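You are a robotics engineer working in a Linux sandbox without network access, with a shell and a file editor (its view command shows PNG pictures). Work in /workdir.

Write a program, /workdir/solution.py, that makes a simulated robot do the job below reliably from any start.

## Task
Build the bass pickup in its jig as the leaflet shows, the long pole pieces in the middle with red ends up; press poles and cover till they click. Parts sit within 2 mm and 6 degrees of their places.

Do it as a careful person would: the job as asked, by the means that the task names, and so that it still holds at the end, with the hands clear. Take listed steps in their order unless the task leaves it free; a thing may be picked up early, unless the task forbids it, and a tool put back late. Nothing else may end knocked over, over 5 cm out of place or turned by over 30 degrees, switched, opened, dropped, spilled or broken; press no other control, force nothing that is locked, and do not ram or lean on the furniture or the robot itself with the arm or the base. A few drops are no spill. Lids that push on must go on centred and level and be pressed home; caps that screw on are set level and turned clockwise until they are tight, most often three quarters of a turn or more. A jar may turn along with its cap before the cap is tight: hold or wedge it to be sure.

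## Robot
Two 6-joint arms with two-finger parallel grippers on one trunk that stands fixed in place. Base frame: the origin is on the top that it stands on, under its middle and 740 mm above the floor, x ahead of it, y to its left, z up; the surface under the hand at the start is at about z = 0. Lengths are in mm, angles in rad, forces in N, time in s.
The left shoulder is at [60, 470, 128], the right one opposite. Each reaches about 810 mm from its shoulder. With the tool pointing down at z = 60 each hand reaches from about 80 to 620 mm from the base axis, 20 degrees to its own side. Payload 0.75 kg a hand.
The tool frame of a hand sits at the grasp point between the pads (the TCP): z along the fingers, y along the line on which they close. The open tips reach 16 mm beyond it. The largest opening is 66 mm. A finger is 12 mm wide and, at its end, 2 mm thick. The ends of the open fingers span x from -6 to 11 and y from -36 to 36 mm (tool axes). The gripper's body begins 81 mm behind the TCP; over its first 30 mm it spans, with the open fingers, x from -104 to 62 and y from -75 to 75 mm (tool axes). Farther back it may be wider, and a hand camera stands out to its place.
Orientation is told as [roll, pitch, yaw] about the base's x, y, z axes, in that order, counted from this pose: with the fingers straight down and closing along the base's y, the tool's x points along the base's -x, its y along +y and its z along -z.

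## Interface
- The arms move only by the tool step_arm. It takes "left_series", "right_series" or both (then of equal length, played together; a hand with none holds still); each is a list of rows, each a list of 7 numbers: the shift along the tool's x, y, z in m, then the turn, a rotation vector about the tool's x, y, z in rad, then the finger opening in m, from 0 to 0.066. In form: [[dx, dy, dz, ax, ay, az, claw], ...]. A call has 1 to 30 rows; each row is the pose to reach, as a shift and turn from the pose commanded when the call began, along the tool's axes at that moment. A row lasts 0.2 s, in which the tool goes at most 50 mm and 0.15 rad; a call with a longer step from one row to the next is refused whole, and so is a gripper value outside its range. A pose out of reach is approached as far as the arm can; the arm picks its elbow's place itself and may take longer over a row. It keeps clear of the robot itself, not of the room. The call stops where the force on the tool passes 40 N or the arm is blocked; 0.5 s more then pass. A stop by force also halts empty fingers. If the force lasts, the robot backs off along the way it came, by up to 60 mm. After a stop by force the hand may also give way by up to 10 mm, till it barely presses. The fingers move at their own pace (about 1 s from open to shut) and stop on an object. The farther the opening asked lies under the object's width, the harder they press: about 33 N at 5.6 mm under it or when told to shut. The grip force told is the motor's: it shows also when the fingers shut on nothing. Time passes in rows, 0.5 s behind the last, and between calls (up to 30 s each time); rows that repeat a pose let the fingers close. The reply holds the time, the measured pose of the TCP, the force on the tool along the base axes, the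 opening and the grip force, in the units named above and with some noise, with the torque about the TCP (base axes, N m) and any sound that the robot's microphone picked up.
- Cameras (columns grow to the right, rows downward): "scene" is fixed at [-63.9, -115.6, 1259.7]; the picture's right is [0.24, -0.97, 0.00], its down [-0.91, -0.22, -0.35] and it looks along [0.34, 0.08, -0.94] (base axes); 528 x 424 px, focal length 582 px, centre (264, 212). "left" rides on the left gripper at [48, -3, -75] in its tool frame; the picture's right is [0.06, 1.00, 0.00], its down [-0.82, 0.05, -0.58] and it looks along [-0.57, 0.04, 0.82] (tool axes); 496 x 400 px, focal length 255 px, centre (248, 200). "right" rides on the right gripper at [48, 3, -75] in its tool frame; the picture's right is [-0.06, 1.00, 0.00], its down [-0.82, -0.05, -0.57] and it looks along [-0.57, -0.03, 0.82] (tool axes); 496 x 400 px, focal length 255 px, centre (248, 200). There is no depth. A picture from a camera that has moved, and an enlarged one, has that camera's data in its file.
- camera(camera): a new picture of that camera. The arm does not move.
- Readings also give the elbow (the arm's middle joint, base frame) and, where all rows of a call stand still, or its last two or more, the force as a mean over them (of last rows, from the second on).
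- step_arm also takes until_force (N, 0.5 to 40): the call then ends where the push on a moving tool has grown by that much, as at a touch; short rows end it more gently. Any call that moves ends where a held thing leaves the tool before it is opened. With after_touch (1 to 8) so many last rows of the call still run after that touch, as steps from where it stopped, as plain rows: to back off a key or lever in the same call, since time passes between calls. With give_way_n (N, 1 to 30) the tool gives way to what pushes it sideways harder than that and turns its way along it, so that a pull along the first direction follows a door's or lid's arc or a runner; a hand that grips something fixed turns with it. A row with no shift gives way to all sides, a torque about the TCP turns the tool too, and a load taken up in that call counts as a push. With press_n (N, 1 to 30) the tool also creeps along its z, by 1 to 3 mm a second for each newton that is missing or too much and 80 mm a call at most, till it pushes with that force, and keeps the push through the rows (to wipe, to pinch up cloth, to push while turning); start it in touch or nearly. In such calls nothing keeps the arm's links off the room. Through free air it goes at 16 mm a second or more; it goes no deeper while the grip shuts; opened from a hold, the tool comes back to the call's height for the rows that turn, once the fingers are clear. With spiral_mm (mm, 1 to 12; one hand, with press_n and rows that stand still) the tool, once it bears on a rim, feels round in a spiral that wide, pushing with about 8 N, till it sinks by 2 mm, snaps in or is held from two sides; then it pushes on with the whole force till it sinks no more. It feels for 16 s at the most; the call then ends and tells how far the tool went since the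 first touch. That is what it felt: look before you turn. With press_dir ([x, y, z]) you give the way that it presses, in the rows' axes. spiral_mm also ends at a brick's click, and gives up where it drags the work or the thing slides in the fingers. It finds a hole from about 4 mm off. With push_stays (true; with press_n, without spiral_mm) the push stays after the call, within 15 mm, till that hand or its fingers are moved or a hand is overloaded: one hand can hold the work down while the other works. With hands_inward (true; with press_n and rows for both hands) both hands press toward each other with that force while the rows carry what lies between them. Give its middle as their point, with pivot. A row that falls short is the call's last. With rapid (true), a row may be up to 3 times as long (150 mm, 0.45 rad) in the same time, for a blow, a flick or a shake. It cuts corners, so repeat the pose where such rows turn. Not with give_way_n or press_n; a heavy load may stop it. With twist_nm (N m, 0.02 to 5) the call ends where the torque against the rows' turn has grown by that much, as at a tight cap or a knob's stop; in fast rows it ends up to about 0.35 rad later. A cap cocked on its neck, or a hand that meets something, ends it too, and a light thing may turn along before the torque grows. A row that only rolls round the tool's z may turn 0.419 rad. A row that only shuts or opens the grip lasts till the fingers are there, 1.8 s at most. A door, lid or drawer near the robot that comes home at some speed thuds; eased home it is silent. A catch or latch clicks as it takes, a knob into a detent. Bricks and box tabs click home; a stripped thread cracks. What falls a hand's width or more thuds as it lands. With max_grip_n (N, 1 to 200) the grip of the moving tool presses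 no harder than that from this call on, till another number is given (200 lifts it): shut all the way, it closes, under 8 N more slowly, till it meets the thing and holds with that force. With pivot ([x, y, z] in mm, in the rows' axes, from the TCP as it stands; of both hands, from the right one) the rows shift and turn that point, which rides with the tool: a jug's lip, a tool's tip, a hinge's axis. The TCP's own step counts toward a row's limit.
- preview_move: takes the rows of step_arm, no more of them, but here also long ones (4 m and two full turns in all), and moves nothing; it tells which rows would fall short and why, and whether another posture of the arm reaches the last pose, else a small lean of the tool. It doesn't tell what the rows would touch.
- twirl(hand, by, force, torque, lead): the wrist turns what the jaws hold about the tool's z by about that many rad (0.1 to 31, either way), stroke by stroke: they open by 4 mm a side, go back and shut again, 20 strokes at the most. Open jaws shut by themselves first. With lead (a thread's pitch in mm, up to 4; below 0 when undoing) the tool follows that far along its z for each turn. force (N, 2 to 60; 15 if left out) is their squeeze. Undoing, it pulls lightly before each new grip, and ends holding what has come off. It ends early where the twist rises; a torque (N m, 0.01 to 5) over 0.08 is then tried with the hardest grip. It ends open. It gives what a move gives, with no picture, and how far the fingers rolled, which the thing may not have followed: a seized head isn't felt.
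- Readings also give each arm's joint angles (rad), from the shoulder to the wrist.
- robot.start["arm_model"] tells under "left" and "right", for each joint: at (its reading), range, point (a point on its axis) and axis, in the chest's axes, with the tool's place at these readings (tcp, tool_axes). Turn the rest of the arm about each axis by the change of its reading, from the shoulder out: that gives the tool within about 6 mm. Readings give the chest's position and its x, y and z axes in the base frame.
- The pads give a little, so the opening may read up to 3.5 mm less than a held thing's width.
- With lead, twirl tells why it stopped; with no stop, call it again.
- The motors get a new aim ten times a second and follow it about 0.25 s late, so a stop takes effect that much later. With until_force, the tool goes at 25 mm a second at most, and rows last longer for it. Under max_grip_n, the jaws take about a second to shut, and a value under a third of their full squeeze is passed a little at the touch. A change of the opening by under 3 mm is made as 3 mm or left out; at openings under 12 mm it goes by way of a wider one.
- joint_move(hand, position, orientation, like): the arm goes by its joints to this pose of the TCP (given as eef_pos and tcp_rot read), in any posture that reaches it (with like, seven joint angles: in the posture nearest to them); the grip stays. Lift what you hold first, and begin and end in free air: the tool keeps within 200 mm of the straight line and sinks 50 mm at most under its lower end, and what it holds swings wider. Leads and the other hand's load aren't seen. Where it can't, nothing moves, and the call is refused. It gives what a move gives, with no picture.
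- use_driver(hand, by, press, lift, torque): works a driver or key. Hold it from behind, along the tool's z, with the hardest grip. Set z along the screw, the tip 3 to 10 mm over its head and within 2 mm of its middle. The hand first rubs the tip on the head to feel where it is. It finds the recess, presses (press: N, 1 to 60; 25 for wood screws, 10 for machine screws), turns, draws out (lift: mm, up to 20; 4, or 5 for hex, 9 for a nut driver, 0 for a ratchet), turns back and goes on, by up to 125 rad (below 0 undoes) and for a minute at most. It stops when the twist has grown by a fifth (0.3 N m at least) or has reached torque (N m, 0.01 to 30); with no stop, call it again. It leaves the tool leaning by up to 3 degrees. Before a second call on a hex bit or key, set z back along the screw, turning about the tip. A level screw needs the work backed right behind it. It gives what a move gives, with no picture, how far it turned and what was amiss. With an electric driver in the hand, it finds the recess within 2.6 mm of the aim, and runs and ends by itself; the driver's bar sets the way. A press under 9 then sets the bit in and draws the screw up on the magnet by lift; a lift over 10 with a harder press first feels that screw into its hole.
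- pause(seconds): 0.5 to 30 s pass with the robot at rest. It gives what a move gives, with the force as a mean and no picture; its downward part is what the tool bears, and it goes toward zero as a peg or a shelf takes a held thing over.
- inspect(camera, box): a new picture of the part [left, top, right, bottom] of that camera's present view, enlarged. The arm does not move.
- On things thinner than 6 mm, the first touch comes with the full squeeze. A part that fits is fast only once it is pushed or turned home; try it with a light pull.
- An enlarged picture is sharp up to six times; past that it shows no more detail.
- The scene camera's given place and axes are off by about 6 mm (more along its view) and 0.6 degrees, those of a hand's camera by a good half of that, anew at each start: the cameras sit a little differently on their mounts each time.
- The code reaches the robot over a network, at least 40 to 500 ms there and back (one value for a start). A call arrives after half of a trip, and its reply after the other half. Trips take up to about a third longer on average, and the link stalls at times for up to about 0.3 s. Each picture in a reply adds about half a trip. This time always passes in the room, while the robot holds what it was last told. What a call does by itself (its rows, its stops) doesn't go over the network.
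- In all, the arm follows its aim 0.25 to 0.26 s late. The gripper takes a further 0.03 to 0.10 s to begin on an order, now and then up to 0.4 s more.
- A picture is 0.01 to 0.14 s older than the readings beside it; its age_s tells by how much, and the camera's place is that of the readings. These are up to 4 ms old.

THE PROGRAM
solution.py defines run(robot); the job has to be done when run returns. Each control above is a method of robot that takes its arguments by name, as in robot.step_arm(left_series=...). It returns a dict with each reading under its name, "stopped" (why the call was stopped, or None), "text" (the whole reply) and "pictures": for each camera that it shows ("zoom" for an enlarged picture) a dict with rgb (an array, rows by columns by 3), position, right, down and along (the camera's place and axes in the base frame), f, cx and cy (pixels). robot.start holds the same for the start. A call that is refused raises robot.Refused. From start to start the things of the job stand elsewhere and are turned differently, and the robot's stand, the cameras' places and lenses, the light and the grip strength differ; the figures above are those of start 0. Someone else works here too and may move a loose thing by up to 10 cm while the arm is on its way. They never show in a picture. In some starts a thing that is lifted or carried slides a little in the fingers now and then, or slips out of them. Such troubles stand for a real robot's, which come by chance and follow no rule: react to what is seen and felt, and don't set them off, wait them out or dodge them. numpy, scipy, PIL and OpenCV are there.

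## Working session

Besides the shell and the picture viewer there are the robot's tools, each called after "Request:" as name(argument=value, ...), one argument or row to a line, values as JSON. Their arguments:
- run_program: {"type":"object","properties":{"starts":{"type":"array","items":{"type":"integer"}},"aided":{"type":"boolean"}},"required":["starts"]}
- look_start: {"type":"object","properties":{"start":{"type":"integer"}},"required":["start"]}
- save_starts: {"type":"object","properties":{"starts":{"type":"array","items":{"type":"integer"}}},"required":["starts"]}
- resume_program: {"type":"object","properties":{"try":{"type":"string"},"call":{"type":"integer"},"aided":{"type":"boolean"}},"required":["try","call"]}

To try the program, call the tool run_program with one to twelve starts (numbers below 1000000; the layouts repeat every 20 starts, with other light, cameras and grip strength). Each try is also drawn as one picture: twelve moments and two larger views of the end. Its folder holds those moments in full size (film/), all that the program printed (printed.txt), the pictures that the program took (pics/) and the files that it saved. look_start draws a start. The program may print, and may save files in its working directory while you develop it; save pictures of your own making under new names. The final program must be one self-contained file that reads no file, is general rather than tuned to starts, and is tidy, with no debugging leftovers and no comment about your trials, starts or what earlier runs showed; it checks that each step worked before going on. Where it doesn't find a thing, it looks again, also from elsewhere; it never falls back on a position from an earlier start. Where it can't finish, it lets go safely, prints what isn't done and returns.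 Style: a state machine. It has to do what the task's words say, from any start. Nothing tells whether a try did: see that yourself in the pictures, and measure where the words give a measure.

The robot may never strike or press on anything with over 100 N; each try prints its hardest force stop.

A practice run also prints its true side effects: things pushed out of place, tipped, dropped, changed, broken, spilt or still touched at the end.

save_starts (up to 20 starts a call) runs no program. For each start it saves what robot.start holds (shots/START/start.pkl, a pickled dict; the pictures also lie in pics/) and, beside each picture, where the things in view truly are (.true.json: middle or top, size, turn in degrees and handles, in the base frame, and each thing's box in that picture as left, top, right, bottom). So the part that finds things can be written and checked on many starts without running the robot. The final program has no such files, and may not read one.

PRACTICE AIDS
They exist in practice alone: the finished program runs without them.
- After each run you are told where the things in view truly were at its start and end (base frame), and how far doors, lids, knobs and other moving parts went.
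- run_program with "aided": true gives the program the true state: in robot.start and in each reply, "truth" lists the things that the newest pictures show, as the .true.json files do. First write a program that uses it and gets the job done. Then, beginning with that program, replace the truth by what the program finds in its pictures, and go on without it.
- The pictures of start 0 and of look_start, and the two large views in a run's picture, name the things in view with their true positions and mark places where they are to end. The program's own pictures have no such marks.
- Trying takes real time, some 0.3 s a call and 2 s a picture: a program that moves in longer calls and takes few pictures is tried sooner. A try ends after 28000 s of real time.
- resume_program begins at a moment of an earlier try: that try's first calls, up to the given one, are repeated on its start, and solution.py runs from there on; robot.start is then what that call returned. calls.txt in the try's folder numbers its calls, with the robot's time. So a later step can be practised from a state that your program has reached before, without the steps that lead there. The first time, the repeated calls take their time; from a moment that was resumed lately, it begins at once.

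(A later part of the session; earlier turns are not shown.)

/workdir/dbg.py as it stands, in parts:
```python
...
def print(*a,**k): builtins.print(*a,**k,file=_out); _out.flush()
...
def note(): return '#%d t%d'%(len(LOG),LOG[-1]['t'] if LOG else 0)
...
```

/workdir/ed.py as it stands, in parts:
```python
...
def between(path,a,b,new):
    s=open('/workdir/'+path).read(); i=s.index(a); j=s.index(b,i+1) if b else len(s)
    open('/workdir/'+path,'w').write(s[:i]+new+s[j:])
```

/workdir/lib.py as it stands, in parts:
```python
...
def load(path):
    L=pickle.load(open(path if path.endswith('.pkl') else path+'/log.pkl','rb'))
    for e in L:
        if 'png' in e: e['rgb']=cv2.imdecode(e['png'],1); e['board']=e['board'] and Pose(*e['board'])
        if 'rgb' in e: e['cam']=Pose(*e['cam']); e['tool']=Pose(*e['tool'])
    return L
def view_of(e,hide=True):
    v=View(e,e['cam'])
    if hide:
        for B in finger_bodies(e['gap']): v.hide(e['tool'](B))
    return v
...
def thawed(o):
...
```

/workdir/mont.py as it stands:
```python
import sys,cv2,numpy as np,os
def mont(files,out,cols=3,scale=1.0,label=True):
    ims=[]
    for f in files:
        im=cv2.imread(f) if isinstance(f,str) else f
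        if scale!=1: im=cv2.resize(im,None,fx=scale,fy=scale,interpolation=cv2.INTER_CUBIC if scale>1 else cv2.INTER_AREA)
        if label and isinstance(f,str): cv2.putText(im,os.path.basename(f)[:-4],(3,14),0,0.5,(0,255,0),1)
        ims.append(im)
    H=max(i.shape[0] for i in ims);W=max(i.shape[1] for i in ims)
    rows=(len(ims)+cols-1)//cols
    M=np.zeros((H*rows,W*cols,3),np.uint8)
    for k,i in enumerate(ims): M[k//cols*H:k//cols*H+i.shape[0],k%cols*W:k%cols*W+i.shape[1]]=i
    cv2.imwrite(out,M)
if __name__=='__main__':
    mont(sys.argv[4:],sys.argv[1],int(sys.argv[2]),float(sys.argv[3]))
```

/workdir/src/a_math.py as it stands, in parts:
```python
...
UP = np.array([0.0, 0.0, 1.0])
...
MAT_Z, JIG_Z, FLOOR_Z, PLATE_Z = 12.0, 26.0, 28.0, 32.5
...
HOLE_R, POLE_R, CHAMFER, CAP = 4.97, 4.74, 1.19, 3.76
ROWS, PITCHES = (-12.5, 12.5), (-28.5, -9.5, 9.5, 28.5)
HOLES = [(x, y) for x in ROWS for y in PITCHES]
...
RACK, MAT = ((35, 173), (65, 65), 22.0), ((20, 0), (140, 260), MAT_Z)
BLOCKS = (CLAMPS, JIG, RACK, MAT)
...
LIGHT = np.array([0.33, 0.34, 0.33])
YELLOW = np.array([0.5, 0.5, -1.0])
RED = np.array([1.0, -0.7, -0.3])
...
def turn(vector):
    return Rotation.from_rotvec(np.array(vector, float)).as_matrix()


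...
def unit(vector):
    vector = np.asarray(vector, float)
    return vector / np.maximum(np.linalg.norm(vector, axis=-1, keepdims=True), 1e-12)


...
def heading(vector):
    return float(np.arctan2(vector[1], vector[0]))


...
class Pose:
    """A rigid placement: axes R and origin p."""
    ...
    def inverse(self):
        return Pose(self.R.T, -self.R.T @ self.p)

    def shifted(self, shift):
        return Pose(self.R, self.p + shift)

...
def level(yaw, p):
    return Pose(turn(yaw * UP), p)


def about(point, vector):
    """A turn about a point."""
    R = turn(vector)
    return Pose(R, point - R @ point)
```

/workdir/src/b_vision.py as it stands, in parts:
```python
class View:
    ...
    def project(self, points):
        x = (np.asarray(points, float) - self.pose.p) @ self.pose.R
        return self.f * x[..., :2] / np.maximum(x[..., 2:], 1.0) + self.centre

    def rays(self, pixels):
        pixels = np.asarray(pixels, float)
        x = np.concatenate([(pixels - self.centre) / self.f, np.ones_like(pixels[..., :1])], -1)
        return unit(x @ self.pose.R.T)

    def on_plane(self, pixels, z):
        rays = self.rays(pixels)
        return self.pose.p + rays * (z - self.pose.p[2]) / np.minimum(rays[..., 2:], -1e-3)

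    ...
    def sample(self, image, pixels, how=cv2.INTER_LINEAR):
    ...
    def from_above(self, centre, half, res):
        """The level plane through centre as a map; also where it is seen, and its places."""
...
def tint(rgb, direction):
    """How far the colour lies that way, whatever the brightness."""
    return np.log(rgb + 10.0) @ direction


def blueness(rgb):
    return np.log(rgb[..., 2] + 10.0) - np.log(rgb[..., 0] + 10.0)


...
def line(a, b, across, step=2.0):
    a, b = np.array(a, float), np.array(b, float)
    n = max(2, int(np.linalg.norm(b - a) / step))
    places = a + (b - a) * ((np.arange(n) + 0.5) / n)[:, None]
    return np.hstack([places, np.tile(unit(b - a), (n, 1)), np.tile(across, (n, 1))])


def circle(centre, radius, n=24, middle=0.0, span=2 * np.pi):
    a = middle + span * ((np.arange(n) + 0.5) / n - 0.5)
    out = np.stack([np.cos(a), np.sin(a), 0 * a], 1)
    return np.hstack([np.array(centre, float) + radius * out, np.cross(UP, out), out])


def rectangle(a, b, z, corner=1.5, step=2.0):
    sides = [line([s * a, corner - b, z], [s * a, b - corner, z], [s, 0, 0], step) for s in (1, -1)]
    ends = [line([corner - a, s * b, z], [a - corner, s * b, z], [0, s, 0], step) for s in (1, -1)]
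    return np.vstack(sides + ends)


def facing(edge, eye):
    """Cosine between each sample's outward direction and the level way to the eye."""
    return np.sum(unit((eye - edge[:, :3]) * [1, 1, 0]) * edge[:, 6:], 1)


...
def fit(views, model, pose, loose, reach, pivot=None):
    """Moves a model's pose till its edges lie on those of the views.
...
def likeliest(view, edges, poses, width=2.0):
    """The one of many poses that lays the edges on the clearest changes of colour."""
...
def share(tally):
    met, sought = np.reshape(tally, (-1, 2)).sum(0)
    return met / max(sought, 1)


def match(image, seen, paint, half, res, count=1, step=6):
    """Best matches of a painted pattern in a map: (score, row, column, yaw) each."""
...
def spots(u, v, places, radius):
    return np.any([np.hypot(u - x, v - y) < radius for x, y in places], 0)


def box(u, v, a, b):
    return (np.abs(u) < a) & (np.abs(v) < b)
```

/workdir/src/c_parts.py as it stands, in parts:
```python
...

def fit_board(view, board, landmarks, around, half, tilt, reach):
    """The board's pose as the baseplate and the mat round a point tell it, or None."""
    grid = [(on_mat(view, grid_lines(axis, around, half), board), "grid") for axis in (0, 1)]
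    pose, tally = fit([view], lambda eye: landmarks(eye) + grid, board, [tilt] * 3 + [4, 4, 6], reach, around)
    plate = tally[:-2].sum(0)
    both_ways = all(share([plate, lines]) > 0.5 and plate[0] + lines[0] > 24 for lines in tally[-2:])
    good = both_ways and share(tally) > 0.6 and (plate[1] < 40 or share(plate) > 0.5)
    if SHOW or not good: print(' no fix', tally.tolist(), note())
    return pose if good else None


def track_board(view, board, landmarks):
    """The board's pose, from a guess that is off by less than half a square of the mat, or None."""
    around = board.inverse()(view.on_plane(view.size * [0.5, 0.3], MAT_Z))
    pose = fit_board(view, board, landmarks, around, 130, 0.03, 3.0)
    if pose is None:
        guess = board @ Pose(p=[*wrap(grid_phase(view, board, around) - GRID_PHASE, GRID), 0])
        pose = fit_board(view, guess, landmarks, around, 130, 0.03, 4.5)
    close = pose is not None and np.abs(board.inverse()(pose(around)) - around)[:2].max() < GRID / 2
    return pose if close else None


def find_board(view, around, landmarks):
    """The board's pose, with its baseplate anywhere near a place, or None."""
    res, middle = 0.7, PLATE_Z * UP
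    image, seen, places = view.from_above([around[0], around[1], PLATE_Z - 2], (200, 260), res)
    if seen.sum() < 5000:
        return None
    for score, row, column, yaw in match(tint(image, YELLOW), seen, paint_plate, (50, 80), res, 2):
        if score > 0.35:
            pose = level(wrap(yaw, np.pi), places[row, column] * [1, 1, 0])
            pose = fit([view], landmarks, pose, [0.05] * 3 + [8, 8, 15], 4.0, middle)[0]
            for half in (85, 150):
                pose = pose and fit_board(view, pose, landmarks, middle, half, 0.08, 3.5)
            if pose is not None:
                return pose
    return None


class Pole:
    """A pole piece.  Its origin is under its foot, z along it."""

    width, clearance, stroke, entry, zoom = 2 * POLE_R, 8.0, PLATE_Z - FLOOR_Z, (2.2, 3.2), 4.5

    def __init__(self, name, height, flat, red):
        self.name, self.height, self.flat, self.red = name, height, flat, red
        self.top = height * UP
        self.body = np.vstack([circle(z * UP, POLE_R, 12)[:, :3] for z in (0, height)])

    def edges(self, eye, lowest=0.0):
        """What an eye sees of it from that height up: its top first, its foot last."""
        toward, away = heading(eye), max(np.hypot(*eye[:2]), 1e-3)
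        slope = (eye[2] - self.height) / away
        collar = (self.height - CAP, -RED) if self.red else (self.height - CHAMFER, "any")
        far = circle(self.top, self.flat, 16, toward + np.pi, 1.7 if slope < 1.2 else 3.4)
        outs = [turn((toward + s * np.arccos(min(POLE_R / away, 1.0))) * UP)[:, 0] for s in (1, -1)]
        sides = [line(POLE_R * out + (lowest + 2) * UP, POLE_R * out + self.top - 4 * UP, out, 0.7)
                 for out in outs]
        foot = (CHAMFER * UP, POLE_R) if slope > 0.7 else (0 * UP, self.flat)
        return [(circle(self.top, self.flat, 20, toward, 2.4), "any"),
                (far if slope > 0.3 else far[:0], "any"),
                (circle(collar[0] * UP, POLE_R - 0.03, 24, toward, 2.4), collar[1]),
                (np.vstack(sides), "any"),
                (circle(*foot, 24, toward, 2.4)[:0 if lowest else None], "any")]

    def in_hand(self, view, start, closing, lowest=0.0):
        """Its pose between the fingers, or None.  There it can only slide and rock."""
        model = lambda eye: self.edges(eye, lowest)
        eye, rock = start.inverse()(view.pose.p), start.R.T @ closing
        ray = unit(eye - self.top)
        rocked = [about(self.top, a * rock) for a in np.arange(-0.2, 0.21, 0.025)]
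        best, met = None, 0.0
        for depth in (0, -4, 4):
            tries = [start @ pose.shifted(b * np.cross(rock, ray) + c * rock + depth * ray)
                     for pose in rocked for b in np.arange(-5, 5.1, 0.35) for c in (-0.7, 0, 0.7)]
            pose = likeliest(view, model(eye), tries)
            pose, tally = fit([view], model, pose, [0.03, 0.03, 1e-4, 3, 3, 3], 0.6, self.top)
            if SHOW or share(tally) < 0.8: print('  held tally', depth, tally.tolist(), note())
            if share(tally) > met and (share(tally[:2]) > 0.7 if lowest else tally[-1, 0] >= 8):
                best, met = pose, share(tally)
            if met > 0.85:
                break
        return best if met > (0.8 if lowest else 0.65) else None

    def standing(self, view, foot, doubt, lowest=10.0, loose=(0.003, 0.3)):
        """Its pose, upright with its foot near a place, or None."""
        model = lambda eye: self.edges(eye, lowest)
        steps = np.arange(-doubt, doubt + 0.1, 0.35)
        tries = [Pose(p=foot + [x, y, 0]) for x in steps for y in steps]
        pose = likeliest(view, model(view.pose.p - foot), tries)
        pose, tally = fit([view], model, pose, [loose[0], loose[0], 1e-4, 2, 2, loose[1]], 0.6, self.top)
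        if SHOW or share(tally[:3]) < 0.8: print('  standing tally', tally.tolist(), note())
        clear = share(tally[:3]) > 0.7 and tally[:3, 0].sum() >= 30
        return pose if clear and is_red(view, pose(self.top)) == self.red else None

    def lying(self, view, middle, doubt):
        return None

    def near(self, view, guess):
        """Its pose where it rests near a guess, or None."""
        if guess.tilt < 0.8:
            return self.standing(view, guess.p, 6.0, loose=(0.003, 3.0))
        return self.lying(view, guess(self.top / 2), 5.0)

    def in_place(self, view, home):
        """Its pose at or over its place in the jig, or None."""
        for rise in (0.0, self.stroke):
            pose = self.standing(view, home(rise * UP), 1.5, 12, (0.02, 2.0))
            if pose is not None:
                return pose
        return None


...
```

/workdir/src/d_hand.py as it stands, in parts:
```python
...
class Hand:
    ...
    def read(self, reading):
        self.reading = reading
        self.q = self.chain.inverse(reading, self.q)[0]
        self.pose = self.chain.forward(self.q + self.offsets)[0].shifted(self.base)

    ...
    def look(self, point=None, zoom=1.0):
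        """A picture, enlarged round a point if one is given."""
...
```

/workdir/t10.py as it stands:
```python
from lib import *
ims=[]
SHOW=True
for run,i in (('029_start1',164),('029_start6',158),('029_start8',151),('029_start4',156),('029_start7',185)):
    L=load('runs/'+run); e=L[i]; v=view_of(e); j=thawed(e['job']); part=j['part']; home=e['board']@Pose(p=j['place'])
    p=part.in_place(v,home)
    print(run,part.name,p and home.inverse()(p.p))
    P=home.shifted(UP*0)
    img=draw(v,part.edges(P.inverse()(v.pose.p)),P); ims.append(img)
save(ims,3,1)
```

```bash
cd /workdir && cp -r src tmp/src_029 && cat ed.py && python3 - <<'E'
s=open('src/c_parts.py').read()
head=s[:s.index('class Pole:')]
head=head.replace('''def fit_board(view, board, landmarks, around, half, tilt, reach):
    """The board's pose as the baseplate and the mat round a point tell it, or None."""''','''def fit_board(view, board, landmarks, around, half, tilt, reach, least=0.2):
    """The board's pose as the baseplate and the mat round a point tell it, or None."""''')
head=head.replace('''(plate[1] < 40 or share(plate) > 0.5)
    if SHOW or not good: print(' no fix', tally.tolist(), note())''','''(plate[1] < 80 or share(plate) > least)
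    if not good: print(' no fix', tally.tolist(), note())  # dbg''')
head=head.replace("middle, half, 0.08, 3.5)","middle, half, 0.08, 3.5, 0.5)")
head=head.replace('''    around = board.inverse()(view.on_plane(view.size * [0.5, 0.3], MAT_Z))
''','''    spot = view.size * [0.5, 0.3]
    around = board.inverse()(view.on_plane(spot if view.rays(spot)[2] < -0.5 else spot * [1, 0], MAT_Z))
''')
tail='''class Pole:
    """A pole piece.  Its origin is under its foot, z along it."""

    width, half, stroke, zoom = 2 * POLE_R, (POLE_R, POLE_R), PLATE_Z - FLOOR_Z, 4.5
    clearances, entry, usual_spot = (8.0, 4.5, 2.0), (2.2, 3.2), (30, 180)

    def __init__(self, name, height, flat, red, bloom):
        """bloom is how much nearer than it is its bright end makes it look."""
        self.name, self.height, self.flat, self.red, self.bloom = name, height, flat, red, bloom
        self.top = height * UP
        self.body = np.vstack([circle(z * UP, POLE_R, 12)[:, :3] for z in (0, height)])

    def end(self, z, outward, eye):
        """The near and the far rim of one end, as far as an eye sees them."""
        slope = outward * (eye[2] - z) / max(np.hypot(*eye[:2]), 1e-3)
        rim = (z * UP, self.flat) if slope > -0.7 else ((z - outward * CHAMFER) * UP, POLE_R)
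        far = circle(z * UP, self.flat, 16, heading(eye) + np.pi, 1.7 if slope < 1.2 else 3.4)
        return circle(*rim, 22, heading(eye), 2.4), far if slope > 0.3 else far[:0]

    def edges(self, eye, lowest=0.0):
        """What an eye sees of it from that height up: its top, collar, sides and foot."""
        toward, away = heading(eye), max(np.hypot(*eye[:2]), 1e-3)
        near, far = self.end(self.height, 1, eye)
        collar = circle(self.top - (CAP if self.red else CHAMFER) * UP, POLE_R - 0.03, 24, toward, 2.4)
        outs = [turn((toward + s * np.arccos(min(POLE_R / away, 1.0))) * UP)[:, 0] for s in (1, -1)]
        sides = [line(POLE_R * out + (lowest + 2) * UP, POLE_R * out + self.top - 4 * UP, out, 0.7)
                 for out in outs]
        foot = np.vstack(self.end(0.0, -1, eye))
        return [(near, "any"), (far, "any"), (collar, -RED if self.red else "any"),
                (np.vstack(sides), "any"), (foot[:0] if lowest else foot, "any")]

    def fitted(self, view, guess, loose, reach, lowest=0.0):
        pose, tally = fit([view], lambda eye: self.edges(eye, lowest), guess, loose, reach, self.top)
        if loose[-1] > 1:
            pose = pose.shifted(self.bloom * unit(pose(self.top) - view.pose.p))
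        return pose, tally

    def either_way(self, held):
        """The pose in the hand; a plain pole's top is whichever end lies toward the palm."""
        return held @ about(self.top / 2, [0, np.pi, 0]) if held.R[2, 2] > 0 and not self.red else held

    def in_hand(self, view, start, closing, rock=0.2, lowest=0.0):
        """Its pose between the fingers, or None.  There it can only slide and rock."""
        eye, axis = start.inverse()(view.pose.p), start.R.T @ closing
        ray = unit(eye - self.top)
        rocked = [about(self.top, a * axis) for a in np.arange(-rock, rock + 0.01, 0.025)]
        best, met = None, 0.0
        for depth in (0, -4, 4):
            tries = [start @ pose.shifted(b * np.cross(axis, ray) + c * axis + depth * ray) for pose in rocked
                     for b in np.arange(-4 - 8 * rock, 4 + 8 * rock, 0.35) for c in (-0.7, 0, 0.7)]
            pose = likeliest(view, self.edges(eye, lowest), tries)
            pose, tally = self.fitted(view, pose, [0.03, 0.03, 1e-4, 3, 3, 3], 0.6, lowest)
            if share(tally) < 0.7: print('  held tally', depth, tally.tolist(), note())  # dbg
            if share(tally) > met and (share(tally[:2]) > 0.7 if lowest else tally[-1, 0] >= 8):
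                best, met = pose, share(tally)
            if met > 0.85:
                break
        return best if met > (0.7 if lowest else 0.65) else None

    def standing(self, view, foot, doubt, lowest=10.0, loose=(0.003, 2.0, 0.3)):
        """Its pose, upright with its foot near a place, or None.  loose: in tilt, aside, in height."""
        steps = np.arange(-doubt, doubt + 0.1, 0.35)
        tries = [Pose(p=foot + [x, y, 0]) for x in steps for y in steps]
        pose = likeliest(view, self.edges(view.pose.p - foot, lowest), tries)
        tilt, aside, up = loose
        pose, tally = self.fitted(view, pose, [tilt, tilt, 1e-4, aside, aside, up], 0.6, lowest)
        if SHOW: print('  standing tally', tally.tolist(), note())  # dbg
        clear = share(tally[:3]) > 0.7 and tally[:3, 0].sum() >= 30
        return pose if clear and is_red(view, pose(self.top)) == self.red else None

    def laid(self, middle, along):
        """Its pose when it lies with its top toward along."""
        across = unit(np.cross(along, UP))
        return Pose(np.array([np.cross(across, along), across, along]).T, middle - along * self.height / 2)

    def lying(self, view, point, height, doubt, yaws):
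        """Its pose, lying with that height of its axis near a point, or None."""
        steps, tries = np.arange(-doubt, doubt + 0.1, 1.0), []
        for yaw in yaws:
            along = turn(yaw * UP)[:, 0]
            across = unit(np.cross(along, view.pose.p - point))
            axes = np.array([np.cross(across, along), across, along]).T
            tries += [Pose(axes, point + [x, y, 0] - height * along) for x in steps for y in steps]
        pose = likeliest(view, self.edges(self.top / 2 + [200, 0, 0]), tries, 0.7 * view.scale(point))
        for reach in (1.8, 0.8):
            pose, tally = self.fitted(view, pose, [0.15, 0.04, 1e-4, 1.5, 3, 0.99], reach)
        reds = [is_red(view, pose([POLE_R, 0, z])) for z in (2.5, self.height / 2, self.height - 2.5)]
        if SHOW: print('  lying tally', tally.tolist(), reds, note())  # dbg
        clear = min(share(tally[k]) for k in (0, 3, 4)) > 0.5 and share(tally) > 0.65
        good = clear and reds == [False, False, self.red]
        return self.laid(pose(self.top / 2), pose.R[:, 2]) if good else None

    def near(self, view, guess):
        """Its pose where it rests near a guess, or None."""
        if guess.tilt < 0.8:
            return self.standing(view, guess.p, 6.0, loose=(0.003, 2.0, 3.0))
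        yaws = heading(guess.R[:, 2]) + np.arange(-0.3, 0.31, 0.1)
        return self.lying(view, guess(self.top / 2), self.height / 2, 9.0, yaws)

    def sightings(self, view, board):
        """Places at which something like it shows in a wide view."""
        return [board(first_ground(board.inverse(), view, pixel, POLE_R))
                for pixel, red in small_things(view, 25) if (red > 0.8) == self.red]

    def close_up(self, hand, board, point):
        """Its pose, standing or lying, in an enlarged picture of a sighting, or None."""
        view = hand.look(point, 6)
        pixel = view.project(point)
        for height in (self.height - 1, self.height / 2):
            spot = first_ground(board.inverse(), view, pixel, height, RACK)
            pose = self.standing(view, board(spot) - height * UP, 3.5)
            if pose is not None:
                return pose
        marked = (self.height - 2, 3.0) if self.red else (self.height / 2, 8.0)
        return self.lying(view, point, *marked, np.arange(0, np.pi * (1 + self.red), 0.12))

    def in_place(self, view, home):
        """Its pose at or over its place in the jig, or None."""
        for rise in (0.0, self.stroke):
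            pose = self.standing(view, home(rise * UP), 1.5, 12, (0.02, 2.0, 2.0))
            if pose is not None:
                return pose
        return None


class Slab:
    """A coil or the cover: a block with holes.  Its origin is under its middle, y along it."""

    clearances, zoom = (5.0, 3.0, 1.5), 1.0

    def __init__(self, name, size, corner, lip, holes, hole_r, light, stroke, entry, bite, usual_spot):
        self.name, self.corner, self.lip, self.holes, self.hole_r = name, corner, lip, holes, hole_r
        self.light, self.stroke, self.entry, self.bite = light, stroke, entry, bite
        self.usual_spot = usual_spot
        self.width, self.length, self.height = size
        self.half, self.top = (self.width / 2, self.length / 2), self.height * UP
        self.body = np.array([[x, y, z] for x in (0.5, -0.5) for y in (0.5, -0.5) for z in (0, 1)]) * size

    def edges(self, eye):
        """The far side of its top, its near side, and the near rims of its holes."""
        top, lower = (rectangle(*self.half, self.height - z, self.corner, 1.0) for z in (0, self.lip))
        near = facing(top, eye) > 0
        rims = np.vstack([circle([x, y, self.height], self.hole_r) for x, y in self.holes])
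        sides = np.vstack([lower[near]] + [top[near]] * (self.lip > 5))
        return [(top[~near], "any"), (sides, "any"), (rims[facing(rims, eye) > -0.2], "any")]

    def paint(self, u, v):
        return box(v, u, *self.half) & ~spots(v, u, self.holes, self.hole_r)

    def fitted(self, view, guess, loose, reaches=()):
        """Its pose from a guess, or None.  The near side, with its many edges, is fitted last."""
        for reach in reaches:
            guess = fit([view], lambda eye: self.edges(eye)[::2], guess, loose, reach, self.top)[0]
        pose, tally = fit([view], self.edges, guess, loose, 1.2, self.top)
        if SHOW or share(tally) < 0.8: print('  slab tally', tally.tolist(), note())  # dbg
        clear = share(tally[:2]) > 0.65 and share(tally[2]) > 0.7 and tally[::2, 0].min() >= 15
        return pose if clear else None

    def either_way(self, held):
        return held

    def in_hand(self, view, start, closing, rock=0.2):
        """Its pose between the fingers, or None.  There it can only slide and rock."""
        tries = [start @ about(self.top, [a, 0, 0]).shifted([0, y, z]) for a in np.arange(-rock, rock, 0.03)
                 for y in np.arange(-40 * rock, 40 * rock, 0.8) for z in np.arange(-6, 6.1, 1.5)]
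        edges = [(edge[::2], colour) for edge, colour in self.edges(start.inverse()(view.pose.p))]
        pose = likeliest(view, edges, tries, 3.0)
        return self.fitted(view, pose, [0.1, 0.004, 0.02, 1.5, 3, 3])

    def near(self, view, guess):
        """Its pose where it rests near a guess, or None."""
        roll = 0.1 if self.lip > 5 else 0.03
        for rock in ([0, 0, 0], [0.2, 0, 0], [-0.2, 0, 0], [0, 2 * roll, 0], [0, -2 * roll, 0]):
            pose = self.fitted(view, guess @ about(self.top, rock), [0.1, roll, 0.1, 6, 6, 6], (4, 2.5))
            if pose is not None:
                return pose
        return None

    def sightings(self, view, board):
        """Level poses at which something like it shows in a wide view: on the mat, then on the jig."""
        poses = []
        for floor, around in ((MAT_Z, view.on_plane(view.size * [0.5, 0.2], MAT_Z)), (45.0, board.p)):
            half = (260, 260) if floor == MAT_Z else (90, 110)
            image, seen, places = view.from_above([*around[:2], floor + self.height], half, 0.6)
            if seen.sum() > 3000:
                shade = brightness(image) if self.light else dullness(image)
                found = match(shade, seen, self.paint, np.add(self.half[::-1], 5), 0.6, half[0] // 85)
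                poses += [level(yaw + np.pi / 2, places[row, column] - self.top)
                          for score, row, column, yaw in found if score > 0.5]
        return poses

    def close_up(self, hand, board, guess):
        """Its pose in an enlarged picture of a sighting, or None."""
        pose = self.near(hand.look(guess(self.top), 3.2), guess)
        return pose if pose is not None and -12 < pose.p[2] < 62 and pose.tilt < 0.6 else None

    def in_place(self, view, home):
        """Its pose at or over its place in the jig, or None.  The poles then fill its holes."""
        outline = lambda eye: self.edges(eye)[:2]
        tries = [home @ about(self.top, [a, 0, 0]).shifted(z * UP)
                 for a in np.arange(-0.15, 0.16, 0.03) for z in np.arange(0, self.stroke + 2, 0.7)]
        pose = likeliest(view, outline(home.inverse()(view.pose.p)), tries)
        pose, tally = fit([view], outline, pose, [0.05, 0.02, 0.02, 0.5, 0.5, 3], 1.2, self.top)
        face = view.project(pose([[x * self.width, y, self.height] for x in (-0.36, 0.36) for y in (-19, 0, 19)]))
        light = np.median(brightness(view.sample(view.soft, face))) > np.median(brightness(view.soft))
        if SHOW or share(tally) < 0.7: print('  in place tally', tally.tolist(), light, note())  # dbg
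        return pose if share(tally) > 0.55 and tally[0, 0] > 50 and light == self.light else None


def brightness(rgb):
    return np.log(rgb @ LIGHT + 10).astype(np.float32)


def dullness(rgb):
    """High where the colour is a dark neutral."""
    return np.exp(-((blueness(rgb) + 0.05) / 0.3) ** 2) * np.clip((170 - rgb @ LIGHT) / 50, 0, 1)


def is_red(view, point):
    return bool(tint(view.sample(view.soft, view.project(point)), RED) > 0.55)


def beside(block, points):
    """How far points of the board's frame are from a block, seen from above (inside: under 0)."""
    return np.max(np.abs(np.asarray(points)[..., :2] - block[0]) - block[1], -1)


def first_ground(to_board, view, pixel, above, without=None):
    """The point in the board's frame at which a pixel's ray is that far above what lies under it."""
    for block in BLOCKS:
        point = to_board(view.on_plane(pixel, block[2] + above))
        if block is not without and beside(block, point) < 0:
            return point
    return to_board(view.on_plane(pixel, above))


def small_things(view, z):
    """Pole-sized patches that differ in hue from their surroundings: (pixel, redness) each."""
    scale = view.scale(view.on_plane(view.size * [0.5, 0.25], z))
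    disc = cv2.getStructuringElement(cv2.MORPH_ELLIPSE, (2 * int(8.5 * scale) + 1,) * 2)
    yellow, red = (tint(view.soft, colour).astype(np.float32) for colour in (YELLOW, RED))
    masks = [cv2.morphologyEx(red, cv2.MORPH_TOPHAT, disc) > 0.5,
             cv2.morphologyEx(yellow, cv2.MORPH_BLACKHAT, disc) > 0.25,
             cv2.morphologyEx(yellow, cv2.MORPH_TOPHAT, disc) > 0.25]
    things = []
    for mask in masks:
        mask = (mask & (view.hidden == 0)).astype(np.uint8)
        mask = cv2.morphologyEx(mask, cv2.MORPH_OPEN, np.ones((int(3 * scale) + 1,) * 2, np.uint8))
        count, labels, stats, middles = cv2.connectedComponentsWithStats(mask)
        for k in range(1, count):
            size = stats[k, 2:] / view.scale(view.on_plane(middles[k], z)) ** np.array([1, 1, 2])
            fresh = all(np.linalg.norm(middles[k] - other[0]) > 7 * scale for other in things)
            if fresh and 22 < size[2] < 420 and size[:2].max() < 40 and view.rays(middles[k])[2] < -0.5:
                things.append((middles[k], np.percentile(red[labels == k], 85)))
    return things


LONG = Pole("long pole", 26.0, flat=3.68, red=True, bloom=0.2)
SHORT = Pole("short pole", 22.0, flat=3.58, red=False, bloom=0.7)
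COIL = Slab("coil", (23.85, 85.2, 12.0), corner=5.0, lip=1.1, holes=[(0.0, y) for y in PITCHES], hole_r=5.03,
            light=True, stroke=21.5, entry=(7.0, 12.5), bite=6.5, usual_spot=(100, -110))
COVER = Slab("cover", (56.0, 96.0, 19.0), corner=1.5, lip=19.0, holes=HOLES, hole_r=5.17,
             light=False, stroke=16.5, entry=(9.0, 14.5), bite=11.0, usual_spot=(-100, -170))

# The leaflet's steps: each part with its place in the baseplate's frame.
PLAN = ([(LONG, (x, y, FLOOR_Z)) for y in (-9.5, 9.5) for x in ROWS[::-1]]
        + [(SHORT, (x, y, FLOOR_Z)) for y in (-28.5, 28.5) for x in ROWS[::-1]]
        + [(COIL, (x, 0.0, PLATE_Z)) for x in ROWS[::-1]] + [(COVER, (0.0, 0.0, FLOOR_Z))])
'''
open('src/c_parts.py','w').write(head+tail)
E
python3 t10.py
```

```text
def rep(path,a,b,n=1):
    s=open('/workdir/'+path).read()
    assert s.count(a)>=1,('missing',path,a[:60])
    assert n!=1 or s.count(a)==1,('multiple',path,a[:60])
    open('/workdir/'+path,'w').write(s.replace(a,b))
def between(path,a,b,new):
    s=open('/workdir/'+path).read(); i=s.index(a); j=s.index(b,i+1) if b else len(s)
    open('/workdir/'+path,'w').write(s[:i]+new+s[j:])
029_start1 cover [-0.26  0.24  0.99]
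029_start6 cover [0.5  0.65 0.98]
029_start8 cover [1.02 0.27 1.33]
029_start4 coil [-0.37 -1.66  6.76]
029_start7 coil [-0.18  1.35  4.93]
```

```bash
cd /workdir && python3 - <<'E'
from ed import *
between('src/c_parts.py','''        """Its pose at or over its place in the jig, or None.  The poles then fill its holes."""''','''def brightness''','''        """Its pose at or over its place in the jig, or None.  The poles then fill its holes."""
        outline = lambda eye: [(self.edges(eye)[0][0], -LIGHT if self.light else LIGHT)]
        fits = [fit([view], outline, home.shifted(rise * UP), [0.03, 0.01, 0.005, 0.2, 0.2, 3], 1.2, self.top)
                for rise in np.arange(0, self.stroke + 2, 3.0)]
        pose, tally = max(fits, key=lambda fitted: share(fitted[1]))
        face = view.project(pose([[x * self.width, y, self.height] for x in (-0.36, 0.36) for y in (-19, 0, 19)]))
        light = np.median(brightness(view.sample(view.soft, face))) > np.median(brightness(view.soft))
        if SHOW or share(tally) < 0.7: print('  in place tally', [t[0].tolist() for _, t in fits], light, note())  # dbg
        return pose if share(tally) > 0.55 and tally[0, 0] > 50 and light == self.light else None


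''')
E
cat > t10.py <<'E'
from lib import *
import lib; lib.SHOW=True
ims=[]
for d in sorted(glob.glob('runs/029_start*')):
    L=load(d)
    for i,e in enumerate(L):
        j=thawed(e['job']); part=j['part']
        if isinstance(part,Slab) and e['tag']=='check' and L[i-1]['tag']=='check':
            v=view_of(e); home=e['board']@Pose(p=j['place'])
            p=part.in_place(v,home)
            print(d[-2:],i,part.name,p and (home.inverse()(p(part.top))-part.top,round(np.degrees(p.tilt),1)))
E
python3 t10.py
```

```text
  in place tally [[163, 163], [163, 163], [163, 163], [147, 163], [77, 163], [77, 163], [66, 163], [78, 163]] True 
t1 142 coil (array([-0.36, -0.02,  0.12]), np.float64(0.1))
  in place tally [[139, 156], [139, 156], [139, 156], [59, 161], [68, 162], [66, 162], [27, 163], [32, 163]] True 
t1 152 coil (array([-0.13, -0.07, -0.72]), np.float64(0.7))
  in place tally [[257, 257], [257, 257], [214, 257], [173, 258], [78, 256], [128, 256], [112, 256]] False 
t1 164 cover (array([-0.26,  0.19,  1.01]), np.float64(0.1))
  in place tally [[163, 163], [163, 163], [163, 163], [163, 163], [79, 163], [78, 163], [83, 163], [82, 163]] True 
t2 138 coil (array([-0.26, -0.  , -0.02]), np.float64(0.3))
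  in place tally [[163, 174], [163, 174], [163, 174], [149, 176], [80, 174], [80, 173], [73, 174], [79, 175]] True 
t4 146 coil (array([-0.34,  0.04,  0.62]), np.float64(1.0))
  in place tally [[152, 152], [152, 152], [83, 157], [83, 157], [79, 159], [83, 157], [6, 162], [7, 163]] True 
t4 156 coil (array([ 0.75,  0.13, -1.86]), np.float64(2.6))
  in place tally [[163, 163], [163, 163], [163, 163], [83, 163], [82, 163], [82, 163], [76, 163], [83, 163]] True 
t6 138 coil (array([-0.42,  0.02,  0.63]), np.float64(0.1))
  in place tally [[149, 176], [163, 176], [163, 176], [157, 176], [80, 176], [60, 176], [12, 176], [18, 176]] True 
t6 148 coil (array([ 0.3 ,  0.43, -0.89]), np.float64(2.0))
  in place tally [[277, 287], [277, 287], [277, 287], [277, 287], [132, 278], [116, 267], [115, 266]] False 
t6 158 cover (array([0.42, 0.58, 0.98]), np.float64(0.4))
  in place tally [[138, 138], [127, 137], [127, 137], [82, 132], [82, 132], [79, 130], [77, 130], [76, 130]] True 
t7 175 coil (array([ 0.09, -0.05, -0.69]), np.float64(1.6))
  in place tally [[163, 163], [87, 163], [88, 163], [87, 163], [86, 163], [86, 163], [21, 163], [25, 163]] True 
t7 185 coil (array([ 0.82, -0.08, -1.49]), np.float64(1.4))
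  in place tally [[176, 176], [176, 176], [176, 176], [140, 176], [95, 176], [93, 176], [93, 176], [95, 176]] True 
t8 131 coil (array([ 0.55,  0.33, -0.13]), np.float64(0.1))
  in place tally [[146, 163], [146, 163], [146, 163], [146, 163], [137, 163], [80, 163], [7, 163], [15, 163]] True 
t8 141 coil (array([ 0.08,  0.03, -1.17]), np.float64(0.6))
  in place tally [[282, 292], [282, 292], [157, 292], [161, 292], [162, 292], [175, 292], [178, 292]] False 
t8 151 cover (array([0.88, 0.25, 1.32]), np.float64(0.5))
```

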